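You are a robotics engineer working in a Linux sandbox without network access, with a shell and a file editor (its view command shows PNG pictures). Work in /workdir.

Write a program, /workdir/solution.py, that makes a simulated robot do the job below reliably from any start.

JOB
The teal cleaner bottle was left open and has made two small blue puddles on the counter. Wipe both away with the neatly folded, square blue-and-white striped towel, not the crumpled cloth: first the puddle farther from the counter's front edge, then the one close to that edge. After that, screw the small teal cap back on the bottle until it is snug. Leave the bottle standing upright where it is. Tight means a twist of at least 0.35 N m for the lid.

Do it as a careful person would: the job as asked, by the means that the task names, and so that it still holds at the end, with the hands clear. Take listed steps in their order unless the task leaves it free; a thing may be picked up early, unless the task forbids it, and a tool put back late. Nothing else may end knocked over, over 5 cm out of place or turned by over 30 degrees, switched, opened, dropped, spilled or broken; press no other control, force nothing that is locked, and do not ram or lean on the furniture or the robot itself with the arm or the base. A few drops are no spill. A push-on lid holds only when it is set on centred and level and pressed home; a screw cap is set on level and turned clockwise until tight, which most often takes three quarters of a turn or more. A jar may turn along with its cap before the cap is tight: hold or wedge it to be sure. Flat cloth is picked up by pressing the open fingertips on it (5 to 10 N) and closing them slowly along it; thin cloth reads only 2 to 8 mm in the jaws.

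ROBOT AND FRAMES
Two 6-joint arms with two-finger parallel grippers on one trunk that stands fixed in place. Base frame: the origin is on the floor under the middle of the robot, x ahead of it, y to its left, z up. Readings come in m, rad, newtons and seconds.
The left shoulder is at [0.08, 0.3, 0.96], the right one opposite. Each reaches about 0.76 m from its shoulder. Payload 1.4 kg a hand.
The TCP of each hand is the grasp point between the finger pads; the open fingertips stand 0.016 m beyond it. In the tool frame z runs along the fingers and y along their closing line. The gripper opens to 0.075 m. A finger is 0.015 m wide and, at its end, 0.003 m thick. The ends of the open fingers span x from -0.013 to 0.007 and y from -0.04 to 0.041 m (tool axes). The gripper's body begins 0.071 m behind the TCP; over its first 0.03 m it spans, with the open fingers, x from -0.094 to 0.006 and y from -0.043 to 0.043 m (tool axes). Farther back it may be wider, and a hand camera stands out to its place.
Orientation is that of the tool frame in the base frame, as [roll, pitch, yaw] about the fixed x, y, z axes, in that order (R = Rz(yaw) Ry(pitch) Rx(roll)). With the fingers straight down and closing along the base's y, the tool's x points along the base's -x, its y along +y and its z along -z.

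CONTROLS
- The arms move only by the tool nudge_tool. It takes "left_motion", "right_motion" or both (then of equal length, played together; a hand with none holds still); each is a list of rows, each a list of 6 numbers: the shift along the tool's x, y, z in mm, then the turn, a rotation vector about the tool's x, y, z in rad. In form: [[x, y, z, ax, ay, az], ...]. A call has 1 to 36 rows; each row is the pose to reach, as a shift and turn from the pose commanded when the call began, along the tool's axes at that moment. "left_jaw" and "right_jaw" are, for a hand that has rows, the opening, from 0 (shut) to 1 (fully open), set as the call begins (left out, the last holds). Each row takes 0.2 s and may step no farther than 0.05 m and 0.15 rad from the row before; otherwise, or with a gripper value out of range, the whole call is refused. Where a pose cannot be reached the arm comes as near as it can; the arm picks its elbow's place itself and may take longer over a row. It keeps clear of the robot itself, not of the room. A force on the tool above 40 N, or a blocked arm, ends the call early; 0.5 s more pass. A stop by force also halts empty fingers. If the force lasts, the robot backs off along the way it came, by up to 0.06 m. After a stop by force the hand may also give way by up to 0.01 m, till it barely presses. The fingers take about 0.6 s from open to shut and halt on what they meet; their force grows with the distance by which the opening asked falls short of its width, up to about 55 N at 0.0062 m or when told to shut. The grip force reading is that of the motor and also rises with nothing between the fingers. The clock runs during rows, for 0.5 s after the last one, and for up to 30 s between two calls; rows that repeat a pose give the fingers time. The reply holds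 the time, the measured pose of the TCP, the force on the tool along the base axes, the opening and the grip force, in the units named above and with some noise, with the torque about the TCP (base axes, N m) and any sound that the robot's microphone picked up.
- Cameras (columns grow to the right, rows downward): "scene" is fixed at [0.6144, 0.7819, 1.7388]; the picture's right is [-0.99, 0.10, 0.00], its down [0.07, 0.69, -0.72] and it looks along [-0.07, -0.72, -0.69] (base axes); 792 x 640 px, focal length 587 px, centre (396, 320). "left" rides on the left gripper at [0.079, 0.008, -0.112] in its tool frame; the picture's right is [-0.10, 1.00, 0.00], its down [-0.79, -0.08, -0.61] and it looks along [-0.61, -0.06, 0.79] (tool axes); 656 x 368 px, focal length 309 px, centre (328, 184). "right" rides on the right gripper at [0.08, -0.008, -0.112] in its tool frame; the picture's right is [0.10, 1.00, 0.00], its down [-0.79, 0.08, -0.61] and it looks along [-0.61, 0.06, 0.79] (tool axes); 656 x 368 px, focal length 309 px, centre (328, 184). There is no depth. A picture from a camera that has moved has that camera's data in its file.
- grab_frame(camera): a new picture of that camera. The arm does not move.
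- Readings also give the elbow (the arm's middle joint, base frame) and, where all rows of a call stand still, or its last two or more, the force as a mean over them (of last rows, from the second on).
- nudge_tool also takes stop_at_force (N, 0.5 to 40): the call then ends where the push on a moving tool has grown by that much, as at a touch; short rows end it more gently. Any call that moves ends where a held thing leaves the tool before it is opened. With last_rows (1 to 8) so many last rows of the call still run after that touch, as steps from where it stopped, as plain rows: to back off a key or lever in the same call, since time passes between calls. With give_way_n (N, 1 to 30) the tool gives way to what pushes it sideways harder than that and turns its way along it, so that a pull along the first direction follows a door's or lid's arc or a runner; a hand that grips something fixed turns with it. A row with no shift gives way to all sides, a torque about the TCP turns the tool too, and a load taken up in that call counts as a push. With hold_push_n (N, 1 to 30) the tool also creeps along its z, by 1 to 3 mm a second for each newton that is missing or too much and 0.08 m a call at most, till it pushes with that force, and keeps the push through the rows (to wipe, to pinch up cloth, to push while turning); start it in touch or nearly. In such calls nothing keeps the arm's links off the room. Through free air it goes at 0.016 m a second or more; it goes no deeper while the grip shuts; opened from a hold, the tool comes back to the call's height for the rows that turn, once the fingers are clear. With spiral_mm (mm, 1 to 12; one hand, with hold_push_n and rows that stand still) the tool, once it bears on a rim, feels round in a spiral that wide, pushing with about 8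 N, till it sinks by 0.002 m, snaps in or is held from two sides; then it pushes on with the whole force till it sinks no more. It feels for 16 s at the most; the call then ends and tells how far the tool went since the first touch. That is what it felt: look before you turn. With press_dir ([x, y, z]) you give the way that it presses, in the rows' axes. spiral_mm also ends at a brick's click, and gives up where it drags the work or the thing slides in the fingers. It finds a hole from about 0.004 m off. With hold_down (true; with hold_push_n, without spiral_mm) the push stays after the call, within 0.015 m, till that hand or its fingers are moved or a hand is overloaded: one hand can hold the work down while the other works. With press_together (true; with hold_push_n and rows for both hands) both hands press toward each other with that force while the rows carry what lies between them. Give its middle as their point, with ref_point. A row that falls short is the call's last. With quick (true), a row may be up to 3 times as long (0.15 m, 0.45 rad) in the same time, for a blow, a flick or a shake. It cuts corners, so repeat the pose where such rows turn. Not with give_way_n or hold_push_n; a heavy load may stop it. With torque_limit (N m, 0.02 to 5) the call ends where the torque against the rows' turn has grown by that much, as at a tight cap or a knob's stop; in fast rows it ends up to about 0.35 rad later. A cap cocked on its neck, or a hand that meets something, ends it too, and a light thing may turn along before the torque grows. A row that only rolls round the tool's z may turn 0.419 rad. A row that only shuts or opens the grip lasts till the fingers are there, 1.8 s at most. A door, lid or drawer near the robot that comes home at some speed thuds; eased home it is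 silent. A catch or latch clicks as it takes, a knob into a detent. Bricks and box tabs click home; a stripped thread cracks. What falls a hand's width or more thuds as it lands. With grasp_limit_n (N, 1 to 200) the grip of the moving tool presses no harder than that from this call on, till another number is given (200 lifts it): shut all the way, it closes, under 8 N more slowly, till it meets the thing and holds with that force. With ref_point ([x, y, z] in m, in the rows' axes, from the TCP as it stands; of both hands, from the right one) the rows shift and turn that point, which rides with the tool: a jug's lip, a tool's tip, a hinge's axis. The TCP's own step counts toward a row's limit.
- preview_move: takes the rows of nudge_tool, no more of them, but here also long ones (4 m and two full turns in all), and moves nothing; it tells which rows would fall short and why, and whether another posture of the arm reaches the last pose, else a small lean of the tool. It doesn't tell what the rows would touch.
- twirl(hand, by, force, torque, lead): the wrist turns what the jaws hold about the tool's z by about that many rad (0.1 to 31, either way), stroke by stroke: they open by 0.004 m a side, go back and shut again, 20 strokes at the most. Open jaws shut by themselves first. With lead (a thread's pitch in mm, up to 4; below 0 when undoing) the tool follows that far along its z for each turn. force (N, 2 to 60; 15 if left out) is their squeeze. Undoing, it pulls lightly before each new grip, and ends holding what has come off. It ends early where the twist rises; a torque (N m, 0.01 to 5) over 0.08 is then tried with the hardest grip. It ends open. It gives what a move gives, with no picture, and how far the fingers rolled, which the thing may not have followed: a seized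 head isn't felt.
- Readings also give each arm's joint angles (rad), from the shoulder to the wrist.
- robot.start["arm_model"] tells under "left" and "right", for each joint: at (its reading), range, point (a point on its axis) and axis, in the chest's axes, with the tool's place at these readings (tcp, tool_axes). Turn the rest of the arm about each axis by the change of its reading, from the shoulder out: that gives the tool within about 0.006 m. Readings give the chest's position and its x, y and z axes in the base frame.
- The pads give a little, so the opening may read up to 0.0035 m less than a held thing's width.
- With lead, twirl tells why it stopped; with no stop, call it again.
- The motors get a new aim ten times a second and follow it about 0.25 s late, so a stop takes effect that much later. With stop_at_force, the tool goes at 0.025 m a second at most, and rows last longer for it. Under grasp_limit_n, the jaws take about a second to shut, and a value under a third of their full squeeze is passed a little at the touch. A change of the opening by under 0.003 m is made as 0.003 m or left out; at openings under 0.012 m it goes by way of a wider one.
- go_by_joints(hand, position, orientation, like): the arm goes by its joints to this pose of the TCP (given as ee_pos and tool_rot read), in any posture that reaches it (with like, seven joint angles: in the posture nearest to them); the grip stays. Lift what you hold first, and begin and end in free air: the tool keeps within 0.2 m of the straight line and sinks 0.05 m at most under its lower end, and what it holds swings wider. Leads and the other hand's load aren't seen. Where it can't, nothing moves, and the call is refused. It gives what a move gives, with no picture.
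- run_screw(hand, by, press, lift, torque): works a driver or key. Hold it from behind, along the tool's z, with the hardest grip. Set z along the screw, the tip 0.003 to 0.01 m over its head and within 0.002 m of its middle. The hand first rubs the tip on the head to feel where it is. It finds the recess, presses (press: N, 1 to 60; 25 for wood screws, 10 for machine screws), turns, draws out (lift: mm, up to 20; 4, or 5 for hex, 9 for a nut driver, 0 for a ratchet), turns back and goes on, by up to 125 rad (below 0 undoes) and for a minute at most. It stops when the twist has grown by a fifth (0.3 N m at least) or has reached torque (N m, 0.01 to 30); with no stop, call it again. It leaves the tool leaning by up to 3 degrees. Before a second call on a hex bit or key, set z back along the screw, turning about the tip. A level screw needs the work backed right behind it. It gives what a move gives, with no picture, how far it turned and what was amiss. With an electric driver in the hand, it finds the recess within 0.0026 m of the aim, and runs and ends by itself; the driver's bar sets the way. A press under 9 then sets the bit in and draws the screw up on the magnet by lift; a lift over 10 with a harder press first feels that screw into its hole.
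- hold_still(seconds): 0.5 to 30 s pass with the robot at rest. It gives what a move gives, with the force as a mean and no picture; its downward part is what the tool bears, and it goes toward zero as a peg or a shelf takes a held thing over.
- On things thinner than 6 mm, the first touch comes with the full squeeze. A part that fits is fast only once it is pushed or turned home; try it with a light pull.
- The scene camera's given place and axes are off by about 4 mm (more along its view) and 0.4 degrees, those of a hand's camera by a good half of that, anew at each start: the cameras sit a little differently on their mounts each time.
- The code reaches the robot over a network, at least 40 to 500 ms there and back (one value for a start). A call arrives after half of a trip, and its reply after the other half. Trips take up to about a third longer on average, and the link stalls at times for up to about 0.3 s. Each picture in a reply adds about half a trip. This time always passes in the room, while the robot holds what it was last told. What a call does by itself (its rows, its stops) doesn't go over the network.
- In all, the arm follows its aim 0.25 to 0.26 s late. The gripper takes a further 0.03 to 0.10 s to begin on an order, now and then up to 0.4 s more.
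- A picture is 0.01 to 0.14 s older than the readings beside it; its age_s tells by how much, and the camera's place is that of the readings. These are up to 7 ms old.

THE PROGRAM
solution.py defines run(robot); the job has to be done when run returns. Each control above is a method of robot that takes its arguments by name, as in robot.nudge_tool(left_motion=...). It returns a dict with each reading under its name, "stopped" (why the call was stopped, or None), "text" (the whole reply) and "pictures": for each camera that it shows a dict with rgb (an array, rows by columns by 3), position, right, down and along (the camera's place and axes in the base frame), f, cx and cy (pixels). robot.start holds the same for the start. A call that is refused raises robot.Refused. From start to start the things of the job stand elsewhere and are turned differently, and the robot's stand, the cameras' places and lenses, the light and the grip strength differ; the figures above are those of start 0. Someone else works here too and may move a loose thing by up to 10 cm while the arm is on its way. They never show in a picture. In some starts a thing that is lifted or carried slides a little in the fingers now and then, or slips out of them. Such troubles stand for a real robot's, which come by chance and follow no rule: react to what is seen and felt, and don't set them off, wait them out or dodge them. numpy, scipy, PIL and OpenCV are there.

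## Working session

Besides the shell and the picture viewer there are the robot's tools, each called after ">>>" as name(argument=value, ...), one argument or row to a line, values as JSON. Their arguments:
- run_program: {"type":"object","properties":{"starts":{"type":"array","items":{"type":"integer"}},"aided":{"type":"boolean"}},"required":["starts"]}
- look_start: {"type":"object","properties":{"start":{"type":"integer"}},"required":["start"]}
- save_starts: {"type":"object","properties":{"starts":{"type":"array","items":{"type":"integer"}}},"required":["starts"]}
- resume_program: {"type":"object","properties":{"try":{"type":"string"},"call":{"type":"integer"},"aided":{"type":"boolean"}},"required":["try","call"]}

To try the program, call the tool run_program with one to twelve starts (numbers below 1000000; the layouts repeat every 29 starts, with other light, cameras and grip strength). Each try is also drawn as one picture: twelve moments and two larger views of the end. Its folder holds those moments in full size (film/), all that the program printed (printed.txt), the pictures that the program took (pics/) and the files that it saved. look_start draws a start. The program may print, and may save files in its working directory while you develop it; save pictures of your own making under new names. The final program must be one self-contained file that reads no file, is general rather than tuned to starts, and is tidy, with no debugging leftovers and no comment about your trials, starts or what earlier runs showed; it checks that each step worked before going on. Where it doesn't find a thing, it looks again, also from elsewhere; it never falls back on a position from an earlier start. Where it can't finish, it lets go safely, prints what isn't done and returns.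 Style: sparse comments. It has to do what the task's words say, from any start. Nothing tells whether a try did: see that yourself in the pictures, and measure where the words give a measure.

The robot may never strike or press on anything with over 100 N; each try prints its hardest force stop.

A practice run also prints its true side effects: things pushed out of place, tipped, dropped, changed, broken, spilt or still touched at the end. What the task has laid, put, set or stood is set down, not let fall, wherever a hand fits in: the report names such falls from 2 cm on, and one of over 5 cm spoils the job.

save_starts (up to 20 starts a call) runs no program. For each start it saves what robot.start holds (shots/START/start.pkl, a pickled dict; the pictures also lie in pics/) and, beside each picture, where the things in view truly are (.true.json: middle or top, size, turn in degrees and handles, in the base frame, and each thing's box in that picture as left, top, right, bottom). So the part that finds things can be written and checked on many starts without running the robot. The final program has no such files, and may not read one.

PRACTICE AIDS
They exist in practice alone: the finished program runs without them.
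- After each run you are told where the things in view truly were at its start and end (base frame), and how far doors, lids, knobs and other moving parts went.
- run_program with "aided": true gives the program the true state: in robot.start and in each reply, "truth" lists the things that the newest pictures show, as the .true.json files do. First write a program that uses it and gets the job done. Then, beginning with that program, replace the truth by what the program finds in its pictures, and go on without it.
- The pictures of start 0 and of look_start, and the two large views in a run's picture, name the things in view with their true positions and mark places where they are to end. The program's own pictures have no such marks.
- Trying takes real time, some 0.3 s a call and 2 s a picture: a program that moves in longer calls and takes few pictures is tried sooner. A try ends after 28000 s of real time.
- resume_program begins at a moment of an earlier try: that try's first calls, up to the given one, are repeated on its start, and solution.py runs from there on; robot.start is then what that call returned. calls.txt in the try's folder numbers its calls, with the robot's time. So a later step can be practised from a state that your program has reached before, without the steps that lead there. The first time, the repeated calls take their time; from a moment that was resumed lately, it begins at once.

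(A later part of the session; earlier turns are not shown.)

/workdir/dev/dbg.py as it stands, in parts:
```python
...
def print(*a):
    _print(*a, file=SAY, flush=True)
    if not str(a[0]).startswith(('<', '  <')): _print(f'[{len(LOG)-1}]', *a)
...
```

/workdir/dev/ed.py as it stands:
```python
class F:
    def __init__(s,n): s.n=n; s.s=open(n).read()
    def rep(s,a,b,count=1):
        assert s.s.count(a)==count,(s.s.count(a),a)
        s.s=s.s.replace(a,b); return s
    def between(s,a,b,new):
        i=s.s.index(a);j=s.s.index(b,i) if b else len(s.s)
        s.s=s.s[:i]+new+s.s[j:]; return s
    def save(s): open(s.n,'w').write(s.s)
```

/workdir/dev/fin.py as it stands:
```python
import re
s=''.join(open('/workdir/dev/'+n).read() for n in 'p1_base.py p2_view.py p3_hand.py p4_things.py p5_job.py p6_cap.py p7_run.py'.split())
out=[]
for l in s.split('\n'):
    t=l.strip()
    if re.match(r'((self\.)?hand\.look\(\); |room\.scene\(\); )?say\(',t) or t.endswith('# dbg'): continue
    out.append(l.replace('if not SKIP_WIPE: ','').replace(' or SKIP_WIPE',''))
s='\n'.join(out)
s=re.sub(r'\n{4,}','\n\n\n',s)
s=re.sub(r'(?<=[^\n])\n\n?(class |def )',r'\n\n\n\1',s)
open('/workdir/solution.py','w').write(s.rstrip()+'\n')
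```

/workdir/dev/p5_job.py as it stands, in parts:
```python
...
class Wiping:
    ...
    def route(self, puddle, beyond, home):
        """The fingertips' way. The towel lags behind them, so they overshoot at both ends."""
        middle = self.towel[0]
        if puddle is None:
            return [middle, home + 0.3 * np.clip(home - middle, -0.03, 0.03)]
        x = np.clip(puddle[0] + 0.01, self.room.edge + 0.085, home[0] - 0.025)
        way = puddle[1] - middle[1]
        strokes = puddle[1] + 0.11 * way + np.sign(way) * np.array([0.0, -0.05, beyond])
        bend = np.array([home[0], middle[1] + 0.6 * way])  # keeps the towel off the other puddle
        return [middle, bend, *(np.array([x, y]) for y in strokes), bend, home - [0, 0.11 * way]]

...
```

>>> run_program(
  starts=[7138,7397,4,7321,7934,0],
  aided=true,
)

```text
start 7138: the program ran to its end; ended at 119 s after 70 calls; force stops 0; side effects: none; picture: runs/060_start7138/film.png
truly, at the start (base frame, m): folded tea towel middle [0.53, 0.25, 0.922], turned -90.0 degrees; cleaner bottle middle [0.617, -0.27, 1.038], turned 69.0 degrees; dish cloth middle [0.552, 0.482, 0.927], its own corners [[0.472, 0.519, 0.915], [0.485, 0.46, 0.916], [0.619, 0.38, 0.915], [0.628, 0.589, 0.915]], 53% lying open; lid middle [0.4, -0.13, 0.926], turned -90.0 degrees; utensil drawer middle [0.538, 0.178, 0.727], slid to 0.0 (shut 0.0, open 0.42); towel drawer middle [0.537, -0.49, 0.725], slid to 0.0 (shut 0.0, open 0.42); mug middle [0.655, -0.43, 0.961], turned -120.0 degrees
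truly, at the end (base frame, m): folded tea towel middle [0.534, 0.248, 0.922], turned -90.0 degrees; cleaner bottle middle [0.617, -0.27, 1.038], turned 69.0 degrees; lid middle [0.4, -0.13, 0.926], turned -90.0 degrees; dish cloth middle [0.552, 0.482, 0.927], its own corners [[0.472, 0.519, 0.915], [0.485, 0.46, 0.916], [0.619, 0.38, 0.915], [0.628, 0.589, 0.915]], 53% lying open; utensil drawer middle [0.538, 0.178, 0.727], slid to 0.0 (shut 0.0, open 0.42); mug middle [0.655, -0.43, 0.961], turned -120.0 degrees
truly, parts that move: utensil drawer slides from 0 (shut) to 420 (open) mm: 0 at the start, 0 to 0 on the way, 0 at the end; towel drawer slides from 0 (shut) to 420 (open) mm: 0 at the start, 0 to 0 on the way, 0 at the end
[70] Not done: screwing the cap tight.

start 7397: the program ran to its end; ended at 83 s after 59 calls; force stops 0; side effects: none; picture: runs/060_start7397/film.png
truly, at the start (base frame, m): folded tea towel middle [0.68, 0.3, 0.922], turned -90.0 degrees; cleaner bottle middle [0.543, -0.16, 1.038], turned -169.0 degrees; lid middle [0.55, -0.08, 0.926], turned -90.0 degrees; utensil drawer middle [0.688, 0.228, 0.727], slid to 0.0 (shut 0.0, open 0.42); towel drawer middle [0.687, -0.44, 0.725], slid to 0.0 (shut 0.0, open 0.42); dish cloth middle [0.702, 0.532, 0.927], its own corners [[0.622, 0.569, 0.915], [0.635, 0.51, 0.916], [0.769, 0.43, 0.915], [0.778, 0.639, 0.915]], 53% lying open; mug middle [0.805, -0.38, 0.961], turned -120.0 degrees
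truly, at the end (base frame, m): folded tea towel middle [0.687, 0.291, 0.922], turned -89.0 degrees; cleaner bottle middle [0.543, -0.16, 1.038], turned -169.0 degrees; lid middle [0.55, -0.08, 0.926], turned -90.0 degrees
truly, parts that move: utensil drawer slides from 0 (shut) to 420 (open) mm: 0 at the start, 0 to 0 on the way, 0 at the end; towel drawer slides from 0 (shut) to 420 (open) mm: 0 at the start, 0 to 0 on the way, 0 at the end
[59] Not done: screwing the cap tight.

start 4: the program ran to its end; ended at 102 s after 59 calls; force stops 0; side effects: none; picture: runs/060_start4/film.png
truly, at the start (base frame, m): folded tea towel middle [0.53, 0.25, 0.922], turned -90.0 degrees; cleaner bottle middle [0.617, -0.27, 1.038], turned 69.0 degrees; dish cloth middle [0.552, 0.482, 0.927], its own corners [[0.472, 0.519, 0.915], [0.485, 0.46, 0.916], [0.619, 0.38, 0.915], [0.628, 0.589, 0.915]], 53% lying open; lid middle [0.4, -0.13, 0.926], turned -90.0 degrees; utensil drawer middle [0.538, 0.178, 0.727], slid to 0.0 (shut 0.0, open 0.42); towel drawer middle [0.537, -0.49, 0.725], slid to 0.0 (shut 0.0, open 0.42); mug middle [0.655, -0.43, 0.961], turned -120.0 degrees
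truly, at the end (base frame, m): folded tea towel middle [0.537, 0.24, 0.922], turned -97.0 degrees; cleaner bottle middle [0.617, -0.27, 1.038], turned 69.0 degrees; lid middle [0.4, -0.13, 0.926], turned -90.0 degrees; dish cloth middle [0.552, 0.482, 0.927], its own corners [[0.472, 0.519, 0.915], [0.485, 0.46, 0.916], [0.619, 0.38, 0.915], [0.628, 0.589, 0.915]], 53% lying open; utensil drawer middle [0.538, 0.178, 0.727], slid to 0.0 (shut 0.0, open 0.42); mug middle [0.655, -0.43, 0.961], turned -120.0 degrees
truly, parts that move: utensil drawer slides from 0 (shut) to 420 (open) mm: 0 at the start, 0 to 0 on the way, 0 at the end; towel drawer slides from 0 (shut) to 420 (open) mm: 0 at the start, 0 to 0 on the way, 0 at the end
[59] Not done: screwing the cap tight.

start 7321: the program ran to its end; ended at 98 s after 59 calls; force stops 0; side effects: none; picture: runs/060_start7321/film.png
truly, at the start (base frame, m): folded tea towel middle [0.73, 0.35, 0.922], turned -90.0 degrees; cleaner bottle middle [0.66, -0.236, 1.038], turned -20.0 degrees; lid middle [0.6, -0.03, 0.926], turned -90.0 degrees; utensil drawer middle [0.738, 0.278, 0.727], slid to 0.0 (shut 0.0, open 0.42); towel drawer middle [0.737, -0.39, 0.725], slid to 0.0 (shut 0.0, open 0.42)
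truly, at the end (base frame, m): folded tea towel middle [0.728, 0.343, 0.922], turned -89.0 degrees; cleaner bottle middle [0.66, -0.236, 1.038], turned -20.0 degrees
truly, parts that move: utensil drawer slides from 0 (shut) to 420 (open) mm: 0 at the start, 0 to 0 on the way, 0 at the end; towel drawer slides from 0 (shut) to 420 (open) mm: 0 at the start, 0 to 0 on the way, 0 at the end
[59] Not done: screwing the cap tight.

start 7934: the program ran to its end; ended at 88 s after 59 calls; force stops 0; side effects: none; picture: runs/060_start7934/film.png
truly, at the start (base frame, m): folded tea towel middle [0.68, 0.25, 0.922], turned -90.0 degrees; cleaner bottle middle [0.679, -0.218, 1.038], turned -143.0 degrees; lid middle [0.55, -0.13, 0.926], turned -90.0 degrees; utensil drawer middle [0.688, 0.178, 0.727], slid to 0.0 (shut 0.0, open 0.42); dish cloth middle [0.702, 0.482, 0.927], its own corners [[0.622, 0.519, 0.915], [0.635, 0.46, 0.916], [0.769, 0.38, 0.915], [0.778, 0.589, 0.915]], 53% lying open; towel drawer middle [0.687, -0.49, 0.725], slid to 0.0 (shut 0.0, open 0.42); mug middle [0.805, -0.43, 0.961], turned -120.0 degrees
truly, at the end (base frame, m): folded tea towel middle [0.693, 0.237, 0.922], turned -90.0 degrees; cleaner bottle middle [0.679, -0.218, 1.038], turned -143.0 degrees; lid middle [0.55, -0.13, 0.926], turned -90.0 degrees
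truly, parts that move: utensil drawer slides from 0 (shut) to 420 (open) mm: 0 at the start, 0 to 0 on the way, 0 at the end; towel drawer slides from 0 (shut) to 420 (open) mm: 0 at the start, 0 to 0 on the way, 0 at the end
[59] Not done: screwing the cap tight.

start 0: the program ran to its end; ended at 100 s after 59 calls; force stops 0; side effects: none; picture: runs/060_start0/film.png
truly, at the start (base frame, m): folded tea towel middle [0.68, 0.35, 0.922], turned -90.0 degrees; cleaner bottle middle [0.537, -0.099, 1.038], turned 0.0 degrees; lid middle [0.55, -0.03, 0.926], turned -90.0 degrees; utensil drawer middle [0.688, 0.278, 0.727], slid to 0.0 (shut 0.0, open 0.42); towel drawer middle [0.687, -0.39, 0.725], slid to 0.0 (shut 0.0, open 0.42); dish cloth middle [0.702, 0.582, 0.927], its own corners [[0.622, 0.619, 0.915], [0.635, 0.56, 0.916], [0.769, 0.48, 0.915], [0.778, 0.689, 0.915]], 53% lying open; mug middle [0.805, -0.33, 0.961], turned -120.0 degrees
truly, at the end (base frame, m): folded tea towel middle [0.694, 0.348, 0.922], turned -98.0 degrees; cleaner bottle middle [0.537, -0.099, 1.038], turned 0.0 degrees; lid middle [0.55, -0.03, 0.926], turned -90.0 degrees
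truly, parts that move: utensil drawer slides from 0 (shut) to 420 (open) mm: 0 at the start, 0 to 0 on the way, 0 at the end; towel drawer slides from 0 (shut) to 420 (open) mm: 0 at the start, 0 to 0 on the way, 0 at the end
[59] Not done: screwing the cap tight.
```

```bash
cd /workdir/dev; cp final_060.py ../solution.py; for d in /workdir/runs/060*; do echo $d; grep -E 'drag|hold|puddles \[' $d/say.txt | sed 's/| B.*//; s/array//g'; done
```

```text
/workdir/runs/060_start0
<7> puddles [([0.6478, 0.1835]), ([0.5186, 0.284 ])] | W [0.68, 0.35] -90.0 
<11> hold 0.01 50 | W [0.68, 0.35] -90.0 
<30> hold 0.01 50 | W [0.69, 0.344] -93.0 
<36> drag [0.6315 0.3047] 0.441 | W [0.66, 0.316] -92.0 
<38> drag [0.5667 0.2885] 0.441 | W [0.599, 0.301] -93.0 
<40> drag [0.5235 0.2943] 0.441 | W [0.557, 0.3] -95.0 
<42> drag [0.521  0.2959] 0.441 | W [0.555, 0.307] -95.0 
<44> drag [0.5378 0.2557] 0.441 | W [0.57, 0.268] -91.0 
<46> drag [0.6021 0.2819] 0.441 | W [0.634, 0.291] -93.0 
<48> drag [0.658 0.316] 0.441 | W [0.691, 0.319] -95.0 
<50> drag [0.6573 0.3507] 0.441 | W [0.692, 0.347] -98.0 
/workdir/runs/060_start4
<7> puddles [([0.5101, 0.0808]), ([0.3803, 0.1806])] | W [0.53, 0.25] -90.0 
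<11> hold 0 56 | W [0.53, 0.25] -90.0 
<30> hold 0 56 | W [0.539, 0.246] -89.0 
<36> drag [0.5082 0.2017] 0.307 | W [0.518, 0.21] -89.0 
<38> drag [0.4417 0.1838] 0.307 | W [0.459, 0.193] -91.0 
<40> drag [0.3966 0.1892] 0.307 | W [0.421, 0.194] -93.0 
<42> drag [0.3906 0.1894] 0.307 | W [0.419, 0.197] -94.0 
<44> drag [0.4083 0.1516] 0.307 | W [0.433, 0.163] -92.0 
<46> drag [0.4686 0.1801] 0.307 | W [0.485, 0.182] -94.0 
<48> drag [0.5223 0.2138] 0.307 | W [0.533, 0.206] -96.0 
<50> drag [0.5273 0.253 ] 0.307 | W [0.537, 0.239] -97.0 
/workdir/runs/060_start7138
<7> puddles [([0.5094, 0.0833]), ([0.3789, 0.1821])] | W [0.53, 0.25] -90.0 
<11> hold 0 56 | W [0.53, 0.25] -90.0 
<30> hold 0 56 | W [0.536, 0.242] -87.0 
<36> drag [0.4953 0.2003] 0.309 | W [0.511, 0.207] -86.0 
<38> drag [0.4313 0.1825] 0.309 | W [0.461, 0.192] -86.0 
<40> drag [0.3968 0.2007] 0.309 | W [0.432, 0.2] -89.0 
<42> drag [0.3931 0.1813] 0.309 | W [0.43, 0.186] -86.0 
<44> drag [0.4172 0.1563] 0.309 | W [0.452, 0.161] -84.0 
<46> drag [0.479  0.1832] 0.309 | W [0.508, 0.18] -85.0 
<48> drag [0.5232 0.2208] 0.309 | W [0.547, 0.207] -88.0 
<50> drag [0.5251 0.2494] 0.309 | W [0.548, 0.23] -89.0 
<57> hold 0 56 | W [0.549, 0.231] -89.0 
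/workdir/runs/060_start7321
<7> puddles [([0.699 , 0.1752]), ([0.5675, 0.2753])] | W [0.73, 0.35] -90.0 
<11> hold 0.04 48 | W [0.73, 0.35] -90.0 
<30> hold 0.04 48 | W [0.726, 0.338] -101.0 
<36> drag [0.6486 0.2983] 0.495 | W [0.702, 0.307] -97.0 
<38> drag [0.579  0.2814] 0.495 | W [0.634, 0.294] -95.0 
<40> drag [0.5433 0.2979] 0.495 | W [0.599, 0.304] -97.0 
<42> drag [0.5406 0.2763] 0.495 | W [0.594, 0.293] -93.0 
<44> drag [0.5673 0.2511] 0.495 | W [0.616, 0.267] -88.0 
<46> drag [0.6314 0.2749] 0.495 | W [0.679, 0.288] -87.0 
<48> drag [0.6784 0.3082] 0.495 | W [0.725, 0.317] -87.0 
<50> drag [0.6791 0.3359] 0.495 | W [0.726, 0.341] -89.0 
/workdir/runs/060_start7397
<7> puddles [([0.6686, 0.1314]), ([0.538 , 0.2322])] | W [0.68, 0.3] -90.0 
<11> hold 0.02 49 | W [0.68, 0.3] -90.0 
<30> hold 0.02 49 | W [0.687, 0.292] -95.0 
<36> drag [0.6498 0.2585] 0.465 | W [0.665, 0.26] -92.0 
<38> drag [0.5793 0.2401] 0.465 | W [0.602, 0.245] -92.0 
<40> drag [0.5356 0.2436] 0.465 | W [0.563, 0.244] -93.0 
<42> drag [0.5292 0.2433] 0.465 | W [0.559, 0.249] -92.0 
<44> drag [0.5495 0.2067] 0.465 | W [0.577, 0.215] -87.0 
<46> drag [0.6093 0.231 ] 0.465 | W [0.631, 0.233] -87.0 
<48> drag [0.6639 0.2626] 0.465 | W [0.683, 0.258] -87.0 
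<50> drag [0.6668 0.3032] 0.465 | W [0.687, 0.291] -89.0 
/workdir/runs/060_start7934
<7> puddles [([0.6681, 0.0789]), ([0.5367, 0.179 ])] | W [0.68, 0.25] -90.0 
<11> hold 0.04 48 | W [0.68, 0.25] -90.0 
<30> hold 0.02 49 | W [0.684, 0.246] -93.0 
<36> drag [0.6498 0.2056] 0.465 | W [0.671, 0.211] -89.0 
<38> drag [0.5806 0.1867] 0.465 | W [0.607, 0.192] -90.0 
<40> drag [0.5348 0.1904] 0.465 | W [0.567, 0.19] -90.0 
<42> drag [0.5297 0.1904] 0.465 | W [0.563, 0.194] -90.0 
<44> drag [0.5476 0.1516] 0.465 | W [0.577, 0.163] -81.0 
<46> drag [0.6105 0.1793] 0.465 | W [0.637, 0.183] -84.0 
<48> drag [0.6645 0.2115] 0.465 | W [0.689, 0.207] -87.0 
<50> drag [0.6688 0.2501] 0.465 | W [0.693, 0.237] -90.0 
```

```bash
cd /workdir/dev; cat > /tmp/e.py <<'E'
from ed import F
F('p5_job.py').rep("np.clip(puddle[0] + 0.01, self.room.edge + 0.085,","np.clip(puddle[0], self.room.edge + 0.07,").save()
E
PYTHONPATH=. python3 /tmp/e.py; python3 fin.py; python3 -m py_compile ../solution.py; grep -nE 'say\(|dbg|SKIP|truth|INJECT|open\(' ../solution.py; awk 'length>120{print FILENAME": "FNR}' ../solution.py; diff final_058.py ../solution.py; cp ../solution.py final_061.py
```

```text
665c665
<         bright, burnt = image[..., 0] > 232, image.min(2) > 240
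---
>         burnt = image.min(2) > 240
669c669
<         self.glare = bright & (self.r > 1.05) & (burnt | (self.blue > 0.06))  # a lamp's reflection can pass for blue
---
>         self.glare = (self.r > 1.05) & (burnt | (self.blue > 0.06))  # a lamp's reflection can pass for blue
742,744c742,744
<                 # Unlike a blue thing, a puddle lets nearly all of the counter's blue through.
<                 if (bare[around].sum() > 0.8 * around.sum() and wide < 3 * narrow
<                         and np.median(self.b[patch > 0]) > 0.82 * np.median(self.b[around])):
---
>                 red, blue = (np.median(layer[patch > 0]) / np.median(layer[around]) for layer in (self.r, self.b))
>                 # Unlike a blue thing or a reflection, a puddle dims the counter's red and lets its blue through.
>                 if bare[around].sum() > 0.8 * around.sum() and wide < 3 * narrow and red < 0.85 and blue > 0.82:
929c929
<         x = np.clip(puddle[0] + 0.02, self.room.edge + 0.085, home[0] - 0.025)
---
>         x = np.clip(puddle[0], self.room.edge + 0.07, home[0] - 0.025)
995a996,999
>         overlooked = self.room.plan(self.room.scene()).puddles(self.room.edge)
>         if overlooked:
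>             self.puddles[1], self.wiped = overlooked[0], 1
>             raise Trouble("there is still a puddle on the counter")
1016c1020
<         self.steep = self.on = self.tight = self.holding = False
---
>         self.steep = self.on = self.tight = self.holding = self.not_on_counter = False
1157a1162
>         self.not_on_counter = True
1354a1360
>         expected, self.not_on_counter = self.tight or self.not_on_counter, False
1359c1365
<             if rise < 0.009 and not self.tight:
---
>             if rise < 0.009 and not expected:
```

>>> run_program(
  starts=[8193,8283,8373,8442,8531,8614,8707,8801,8874,8977,9068,9161],
)

```text
start 8193: the program ran to its end; ended at 410 s after 256 calls; force stops 1, the hardest at 40 N; side effects: none; picture: runs/061_start8193/film.png
truly, at the start (base frame, m): folded tea towel middle [0.68, 0.3, 0.922], turned -90.0 degrees; cleaner bottle middle [0.541, -0.172, 1.038], turned -138.0 degrees; lid middle [0.55, -0.08, 0.926], turned -90.0 degrees; utensil drawer middle [0.688, 0.228, 0.727], slid to 0.0 (shut 0.0, open 0.42); towel drawer middle [0.687, -0.44, 0.725], slid to 0.0 (shut 0.0, open 0.42); dish cloth middle [0.702, 0.532, 0.927], its own corners [[0.622, 0.569, 0.915], [0.635, 0.51, 0.916], [0.769, 0.43, 0.915], [0.778, 0.639, 0.915]], 53% lying open; mug middle [0.805, -0.38, 0.961], turned -120.0 degrees
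truly, at the end (base frame, m): folded tea towel middle [0.676, 0.305, 0.922], turned -91.0 degrees; cleaner bottle middle [0.535, -0.17, 1.038], turned -141.0 degrees; lid middle [0.535, -0.17, 1.154], turned 63.0 degrees
truly, parts that move: utensil drawer slides from 0 (shut) to 420 (open) mm: 0 at the start, 0 to 0 on the way, 0 at the end; towel drawer slides from 0 (shut) to 420 (open) mm: 0 at the start, 0 to 0 on the way, 0 at the end
Trouble: the left hand did not get hold of the bottle.
Both puddles are wiped and the cap is tight.

start 8283: the program ran to its end; ended at 394 s after 233 calls; force stops 0; side effects: none; picture: runs/061_start8283/film.png
truly, at the start (base frame, m): folded tea towel middle [0.68, 0.3, 0.922], turned -90.0 degrees; cleaner bottle middle [0.606, -0.223, 1.038], turned -103.0 degrees; lid middle [0.55, -0.08, 0.926], turned -90.0 degrees; utensil drawer middle [0.688, 0.228, 0.727], slid to 0.0 (shut 0.0, open 0.42); towel drawer middle [0.687, -0.44, 0.725], slid to 0.0 (shut 0.0, open 0.42); dish cloth middle [0.702, 0.532, 0.927], its own corners [[0.622, 0.569, 0.915], [0.635, 0.51, 0.916], [0.769, 0.43, 0.915], [0.778, 0.639, 0.915]], 53% lying open; mug middle [0.805, -0.38, 0.961], turned -120.0 degrees
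truly, at the end (base frame, m): folded tea towel middle [0.678, 0.289, 0.922], turned -87.0 degrees; cleaner bottle middle [0.601, -0.219, 1.038], turned -101.0 degrees; lid middle [0.601, -0.219, 1.154], turned 40.0 degrees
truly, parts that move: utensil drawer slides from 0 (shut) to 420 (open) mm: 0 at the start, 0 to 0 on the way, 0 at the end; towel drawer slides from 0 (shut) to 420 (open) mm: 0 at the start, 0 to 0 on the way, 0 at the end
Both puddles are wiped and the cap is tight.

start 8373: the program ran to its end; ended at 398 s after 231 calls; force stops 0; side effects: none; picture: runs/061_start8373/film.png
truly, at the start (base frame, m): folded tea towel middle [0.68, 0.3, 0.922], turned -90.0 degrees; cleaner bottle middle [0.624, -0.337, 1.038], turned 128.0 degrees; lid middle [0.55, -0.08, 0.926], turned -90.0 degrees; utensil drawer middle [0.688, 0.228, 0.727], slid to 0.0 (shut 0.0, open 0.42); towel drawer middle [0.687, -0.44, 0.725], slid to 0.0 (shut 0.0, open 0.42); dish cloth middle [0.702, 0.532, 0.927], its own corners [[0.622, 0.569, 0.915], [0.635, 0.51, 0.916], [0.769, 0.43, 0.915], [0.778, 0.639, 0.915]], 53% lying open; mug middle [0.805, -0.38, 0.961], turned -120.0 degrees
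truly, at the end (base frame, m): folded tea towel middle [0.686, 0.289, 0.922], turned -97.0 degrees; cleaner bottle middle [0.614, -0.337, 1.038], turned 125.0 degrees; lid middle [0.614, -0.337, 1.154], turned 21.0 degrees
truly, parts that move: utensil drawer slides from 0 (shut) to 420 (open) mm: 0 at the start, 0 to 0 on the way, 0 at the end; towel drawer slides from 0 (shut) to 420 (open) mm: 0 at the start, 0 to 0 on the way, 0 at the end
Both puddles are wiped and the cap is tight.

start 8442: the program ran to its end; ended at 672 s after 444 calls; force stops 0; side effects: none; picture: runs/061_start8442/film.png
truly, at the start (base frame, m): folded tea towel middle [0.53, 0.25, 0.922], turned -90.0 degrees; cleaner bottle middle [0.532, -0.206, 1.038], turned -30.0 degrees; dish cloth middle [0.552, 0.482, 0.927], its own corners [[0.472, 0.519, 0.915], [0.485, 0.46, 0.916], [0.619, 0.38, 0.915], [0.628, 0.589, 0.915]], 53% lying open; lid middle [0.4, -0.13, 0.926], turned -90.0 degrees; utensil drawer middle [0.538, 0.178, 0.727], slid to 0.0 (shut 0.0, open 0.42); towel drawer middle [0.537, -0.49, 0.725], slid to 0.0 (shut 0.0, open 0.42); mug middle [0.655, -0.43, 0.961], turned -120.0 degrees
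truly, at the end (base frame, m): folded tea towel middle [0.528, 0.251, 0.922], turned -88.0 degrees; cleaner bottle middle [0.52, -0.196, 1.038], turned -27.0 degrees; lid middle [0.52, -0.196, 1.154], turned 75.0 degrees; dish cloth middle [0.552, 0.482, 0.927], its own corners [[0.472, 0.519, 0.915], [0.485, 0.46, 0.916], [0.619, 0.38, 0.915], [0.628, 0.589, 0.915]], 53% lying open; utensil drawer middle [0.538, 0.178, 0.727], slid to 0.0 (shut 0.0, open 0.42); mug middle [0.655, -0.43, 0.961], turned -120.0 degrees
truly, parts that move: utensil drawer slides from 0 (shut) to 420 (open) mm: 0 at the start, 0 to 0 on the way, 0 at the end; towel drawer slides from 0 (shut) to 420 (open) mm: 0 at the start, 0 to 0 on the way, 0 at the end; front box flap turns from 0 (shut) to 190 (open) degrees: 1.9 at the start, 1.9 to 1.9 on the way, 1.9 at the end
Trouble: the cap would not go over the neck.
Trouble: the cap would not go over the neck.
Both puddles are wiped and the cap is tight.

start 8531: the program ran to its end; ended at 304 s after 201 calls; force stops 0; side effects: none; picture: runs/061_start8531/film.png
truly, at the start (base frame, m): folded tea towel middle [0.68, 0.3, 0.922], turned -90.0 degrees; cleaner bottle middle [0.564, -0.193, 1.038], turned 2.0 degrees; lid middle [0.55, -0.08, 0.926], turned -90.0 degrees; utensil drawer middle [0.688, 0.228, 0.727], slid to 0.0 (shut 0.0, open 0.42); towel drawer middle [0.687, -0.44, 0.725], slid to 0.0 (shut 0.0, open 0.42); dish cloth middle [0.702, 0.532, 0.927], its own corners [[0.622, 0.569, 0.915], [0.635, 0.51, 0.916], [0.769, 0.43, 0.915], [0.778, 0.639, 0.915]], 53% lying open; mug middle [0.805, -0.38, 0.961], turned -120.0 degrees
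truly, at the end (base frame, m): folded tea towel middle [0.68, 0.298, 0.922], turned -93.0 degrees; cleaner bottle middle [0.563, -0.197, 1.038], turned 2.0 degrees; lid middle [0.563, -0.197, 1.154], turned 64.0 degrees
truly, parts that move: utensil drawer slides from 0 (shut) to 420 (open) mm: 0 at the start, 0 to 0 on the way, 0 at the end; towel drawer slides from 0 (shut) to 420 (open) mm: 0 at the start, 0 to 0 on the way, 0 at the end
Both puddles are wiped and the cap is tight.

start 8614: the program ran to its end; ended at 404 s after 246 calls; force stops 0; side effects: none; picture: runs/061_start8614/film.png
truly, at the start (base frame, m): folded tea towel middle [0.68, 0.35, 0.922], turned -90.0 degrees; cleaner bottle middle [0.644, -0.222, 1.038], turned 52.0 degrees; lid middle [0.55, -0.03, 0.926], turned -90.0 degrees; utensil drawer middle [0.688, 0.278, 0.727], slid to 0.0 (shut 0.0, open 0.42); towel drawer middle [0.687, -0.39, 0.725], slid to 0.0 (shut 0.0, open 0.42); dish cloth middle [0.702, 0.582, 0.927], its own corners [[0.622, 0.619, 0.915], [0.635, 0.56, 0.916], [0.769, 0.48, 0.915], [0.778, 0.689, 0.915]], 53% lying open; mug middle [0.805, -0.33, 0.961], turned -120.0 degrees
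truly, at the end (base frame, m): folded tea towel middle [0.683, 0.352, 0.922], turned -93.0 degrees; cleaner bottle middle [0.64, -0.222, 1.038], turned 53.0 degrees; lid middle [0.64, -0.222, 1.154], turned 32.0 degrees
truly, parts that move: utensil drawer slides from 0 (shut) to 420 (open) mm: 0 at the start, 0 to 0 on the way, 0 at the end; towel drawer slides from 0 (shut) to 420 (open) mm: 0 at the start, 0 to 0 on the way, 0 at the end
Both puddles are wiped and the cap is tight.

start 8707: the program ran to its end; ended at 418 s after 238 calls; force stops 0; side effects: none; picture: runs/061_start8707/film.png
truly, at the start (base frame, m): folded tea towel middle [0.68, 0.3, 0.922], turned -90.0 degrees; cleaner bottle middle [0.557, -0.335, 1.038], turned -9.0 degrees; lid middle [0.55, -0.08, 0.926], turned -90.0 degrees; utensil drawer middle [0.688, 0.228, 0.727], slid to 0.0 (shut 0.0, open 0.42); dish cloth middle [0.702, 0.532, 0.927], its own corners [[0.622, 0.569, 0.915], [0.635, 0.51, 0.916], [0.769, 0.43, 0.915], [0.778, 0.639, 0.915]], 53% lying open; towel drawer middle [0.687, -0.44, 0.725], slid to 0.0 (shut 0.0, open 0.42)
truly, at the end (base frame, m): folded tea towel middle [0.687, 0.289, 0.922], turned -99.0 degrees; cleaner bottle middle [0.558, -0.333, 1.038], turned -7.0 degrees; lid middle [0.558, -0.333, 1.154], turned 41.0 degrees
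truly, parts that move: utensil drawer slides from 0 (shut) to 420 (open) mm: 0 at the start, 0 to 0 on the way, 0 at the end; towel drawer slides from 0 (shut) to 420 (open) mm: 0 at the start, 0 to 0 on the way, 0 at the end
Trouble: the bottle slipped out of the fingers.
Both puddles are wiped and the cap is tight.

start 8801: the program ran to its end; ended at 340 s after 213 calls; force stops 0; side effects: none; picture: runs/061_start8801/film.png
truly, at the start (base frame, m): folded tea towel middle [0.68, 0.3, 0.922], turned -90.0 degrees; cleaner bottle middle [0.533, -0.304, 1.038], turned -158.0 degrees; lid middle [0.55, -0.08, 0.926], turned -90.0 degrees; utensil drawer middle [0.688, 0.228, 0.727], slid to 0.0 (shut 0.0, open 0.42); dish cloth middle [0.702, 0.532, 0.927], its own corners [[0.622, 0.569, 0.915], [0.635, 0.51, 0.916], [0.769, 0.43, 0.915], [0.778, 0.639, 0.915]], 53% lying open; towel drawer middle [0.687, -0.44, 0.725], slid to 0.0 (shut 0.0, open 0.42)
truly, at the end (base frame, m): folded tea towel middle [0.687, 0.295, 0.922], turned -92.0 degrees; cleaner bottle middle [0.531, -0.304, 1.038], turned -156.0 degrees; lid middle [0.531, -0.304, 1.154], turned 45.0 degrees
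truly, parts that move: utensil drawer slides from 0 (shut) to 420 (open) mm: 0 at the start, 0 to 0 on the way, 0 at the end; towel drawer slides from 0 (shut) to 420 (open) mm: 0 at the start, 0 to 0 on the way, 0 at the end
Both puddles are wiped and the cap is tight.

start 8874: the program ran to its end; ended at 406 s after 246 calls; force stops 0; side effects: none; picture: runs/061_start8874/film.png
truly, at the start (base frame, m): folded tea towel middle [0.68, 0.35, 0.922], turned -90.0 degrees; cleaner bottle middle [0.537, -0.099, 1.038], turned 0.0 degrees; lid middle [0.55, -0.03, 0.926], turned -90.0 degrees; utensil drawer middle [0.688, 0.278, 0.727], slid to 0.0 (shut 0.0, open 0.42); towel drawer middle [0.687, -0.39, 0.725], slid to 0.0 (shut 0.0, open 0.42); dish cloth middle [0.702, 0.582, 0.927], its own corners [[0.622, 0.619, 0.915], [0.635, 0.56, 0.916], [0.769, 0.48, 0.915], [0.778, 0.689, 0.915]], 53% lying open; mug middle [0.805, -0.33, 0.961], turned -120.0 degrees
truly, at the end (base frame, m): folded tea towel middle [0.685, 0.344, 0.922], turned -91.0 degrees; cleaner bottle middle [0.534, -0.1, 1.038], turned -3.0 degrees; lid middle [0.534, -0.1, 1.154], turned 86.0 degrees
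truly, parts that move: utensil drawer slides from 0 (shut) to 420 (open) mm: 0 at the start, 0 to 0 on the way, 0 at the end; towel drawer slides from 0 (shut) to 420 (open) mm: 0 at the start, 0 to 0 on the way, 0 at the end
Both puddles are wiped and the cap is tight.

start 8977: the program ran to its end; ended at 416 s after 255 calls; force stops 0; side effects: none; picture: runs/061_start8977/film.png
truly, at the start (base frame, m): folded tea towel middle [0.53, 0.25, 0.922], turned -90.0 degrees; cleaner bottle middle [0.527, -0.268, 1.038], turned 54.0 degrees; dish cloth middle [0.552, 0.482, 0.927], its own corners [[0.472, 0.519, 0.915], [0.485, 0.46, 0.916], [0.619, 0.38, 0.915], [0.628, 0.589, 0.915]], 53% lying open; lid middle [0.4, -0.13, 0.926], turned -90.0 degrees; utensil drawer middle [0.538, 0.178, 0.727], slid to 0.0 (shut 0.0, open 0.42); towel drawer middle [0.537, -0.49, 0.725], slid to 0.0 (shut 0.0, open 0.42); mug middle [0.655, -0.43, 0.961], turned -120.0 degrees
truly, at the end (base frame, m): folded tea towel middle [0.536, 0.246, 0.922], turned -90.0 degrees; cleaner bottle middle [0.523, -0.263, 1.038], turned 50.0 degrees; lid middle [0.523, -0.263, 1.154], turned 41.0 degrees; dish cloth middle [0.552, 0.482, 0.927], its own corners [[0.472, 0.519, 0.915], [0.485, 0.46, 0.916], [0.619, 0.38, 0.915], [0.628, 0.589, 0.915]], 53% lying open; utensil drawer middle [0.538, 0.178, 0.727], slid to 0.0 (shut 0.0, open 0.42); mug middle [0.655, -0.43, 0.961], turned -120.0 degrees
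truly, parts that move: utensil drawer slides from 0 (shut) to 420 (open) mm: 0 at the start, 0 to 0 on the way, 0 at the end; towel drawer slides from 0 (shut) to 420 (open) mm: 0 at the start, 0 to 0 on the way, 0 at the end
Trouble: the hand was stopped while it turned the cap.
Both puddles are wiped and the cap is tight.

start 9068: the program ran to its end; ended at 388 s after 210 calls; force stops 0; side effects: none; picture: runs/061_start9068/film.png
truly, at the start (base frame, m): folded tea towel middle [0.68, 0.2, 0.922], turned -90.0 degrees; cleaner bottle middle [0.587, -0.272, 1.038], turned 175.0 degrees; lid middle [0.55, -0.18, 0.926], turned -90.0 degrees; dish cloth middle [0.702, 0.432, 0.927], its own corners [[0.622, 0.469, 0.915], [0.635, 0.41, 0.916], [0.769, 0.33, 0.915], [0.778, 0.539, 0.915]], 53% lying open; utensil drawer middle [0.688, 0.128, 0.727], slid to 0.0 (shut 0.0, open 0.42)
truly, at the end (base frame, m): folded tea towel middle [0.692, 0.202, 0.922], turned -96.0 degrees; cleaner bottle middle [0.579, -0.267, 1.038], turned 176.0 degrees; lid middle [0.579, -0.267, 1.154], turned 54.0 degrees
truly, parts that move: utensil drawer slides from 0 (shut) to 420 (open) mm: 0 at the start, 0 to 0 on the way, 0 at the end; towel drawer slides from 0 (shut) to 420 (open) mm: 0 at the start, 0 to 0 on the way, 0 at the end
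Both puddles are wiped and the cap is tight.

start 9161: the program ran to its end; ended at 444 s after 237 calls; force stops 0; side effects: none; picture: runs/061_start9161/film.png
truly, at the start (base frame, m): folded tea towel middle [0.68, 0.3, 0.922], turned -90.0 degrees; cleaner bottle middle [0.646, -0.204, 1.038], turned -61.0 degrees; lid middle [0.55, -0.08, 0.926], turned -90.0 degrees; utensil drawer middle [0.688, 0.228, 0.727], slid to 0.0 (shut 0.0, open 0.42); towel drawer middle [0.687, -0.44, 0.725], slid to 0.0 (shut 0.0, open 0.42); dish cloth middle [0.702, 0.532, 0.927], its own corners [[0.622, 0.569, 0.915], [0.635, 0.51, 0.916], [0.769, 0.43, 0.915], [0.778, 0.639, 0.915]], 53% lying open
truly, at the end (base frame, m): folded tea towel middle [0.681, 0.292, 0.922], turned -84.0 degrees; cleaner bottle middle [0.65, -0.206, 1.038], turned -63.0 degrees; lid middle [0.65, -0.206, 1.154], turned 37.0 degrees
truly, parts that move: utensil drawer slides from 0 (shut) to 420 (open) mm: 0 at the start, 0 to 0 on the way, 0 at the end; towel drawer slides from 0 (shut) to 420 (open) mm: 0 at the start, 0 to 0 on the way, 0 at the end
Both puddles are wiped and the cap is tight.
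```

```bash
cd /workdir/dev; python3 chk.py 061 0 12; cp v.png v1.png; python3 chk2.py 061 0 12; cp v.png v2.png
```

```text
(no output)
```

View /workdir/dev/v1.png

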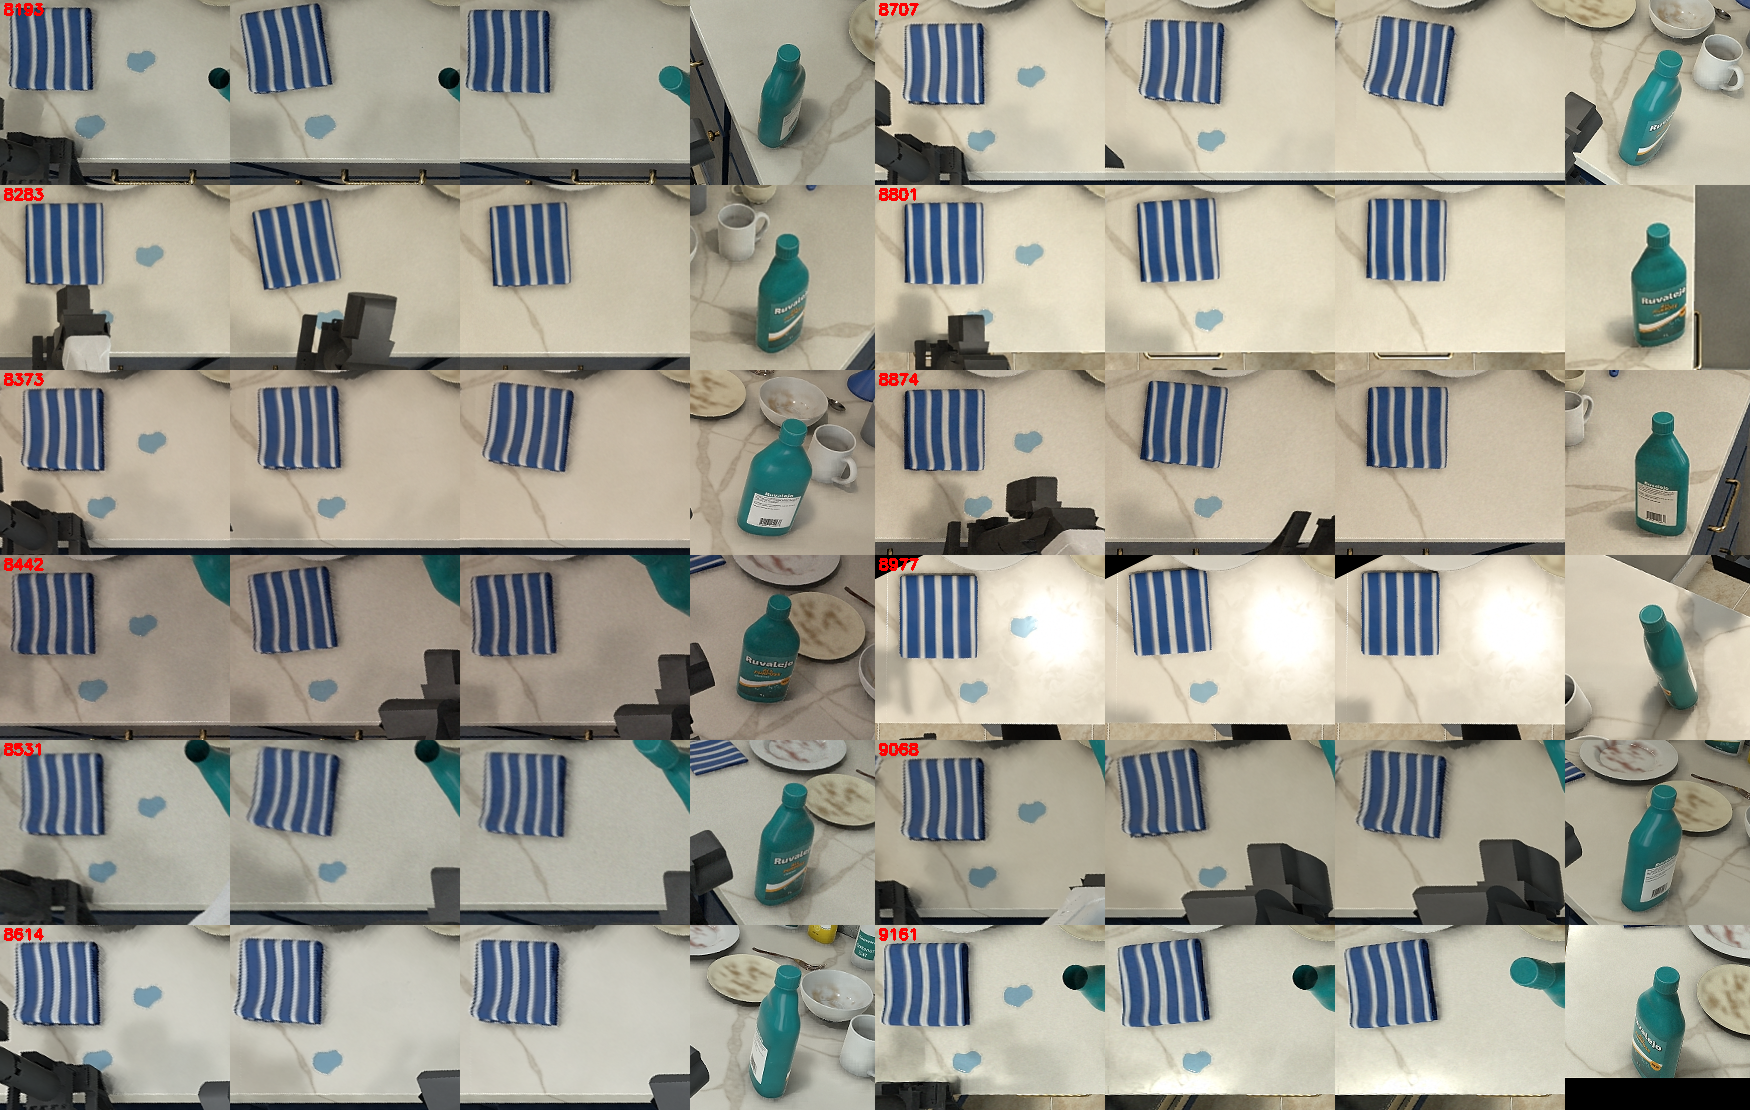

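View /workdir/dev/v2.png

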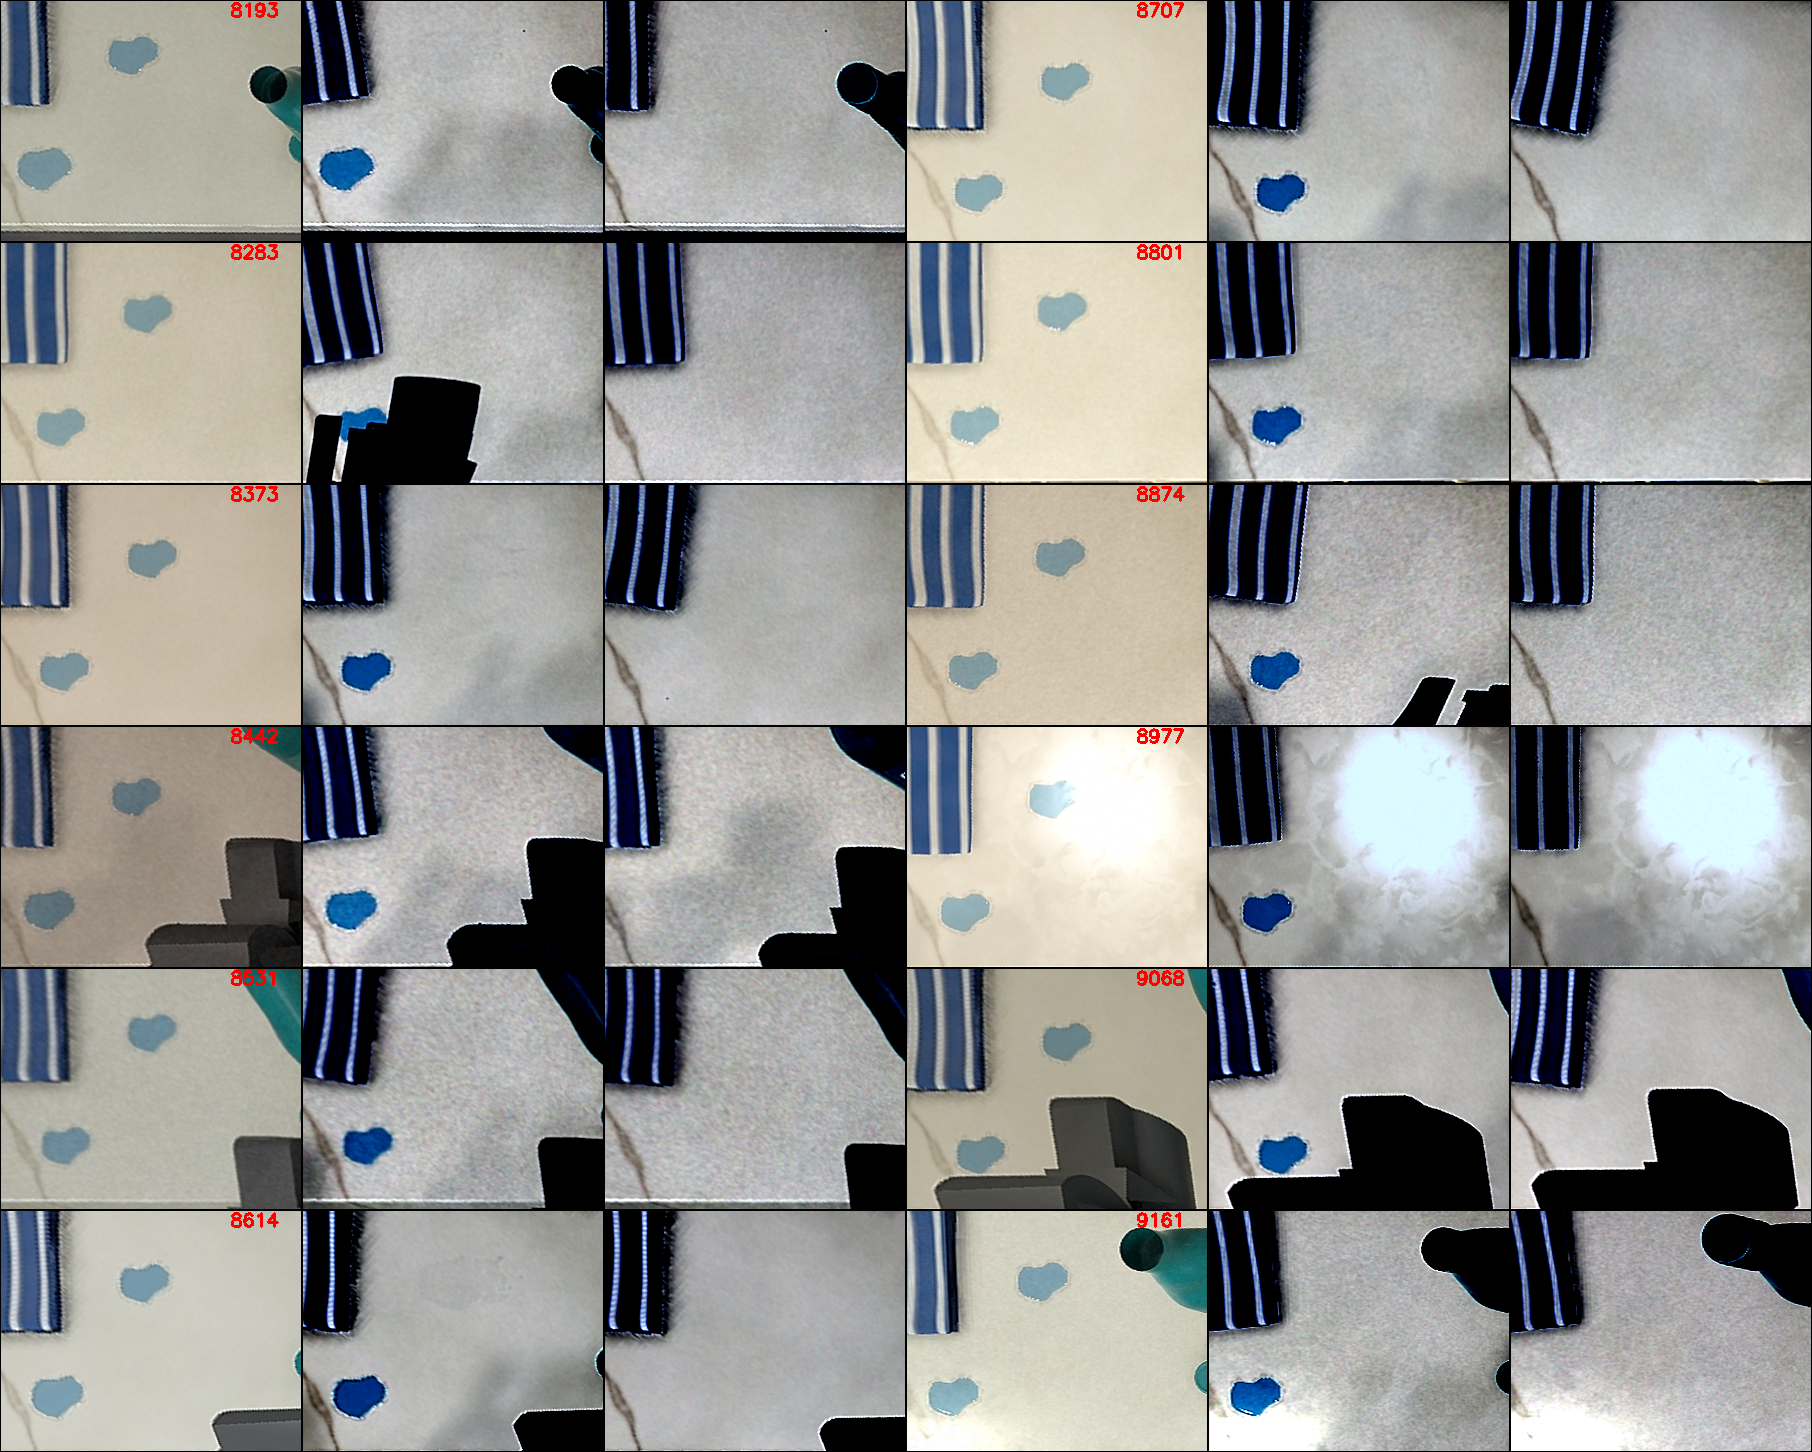

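```bash
cd /workdir && cmp solution.py dev/final_061.py && echo same && wc -l solution.py && python3 -m py_compile solution.py && ls; python3 - <<'E'
want=[4,25,13,2,10,9,28,24,12,17,27,6]
base=9700
out=[]
for i,w in enumerate(want):
    s=base+i*61
    while s%29!=w: s+=1
    out.append(s)
print(out,[s%29 for s in out])
E
```

```text
same
1627 solution.py
__pycache__
dev
pics
runs
shots
solution.py
start0
[9719, 9769, 9844, 9891, 9957, 10014, 10091, 10145, 10191, 10254, 10322, 10388] [4, 25, 13, 2, 10, 9, 28, 24, 12, 17, 27, 6]
```

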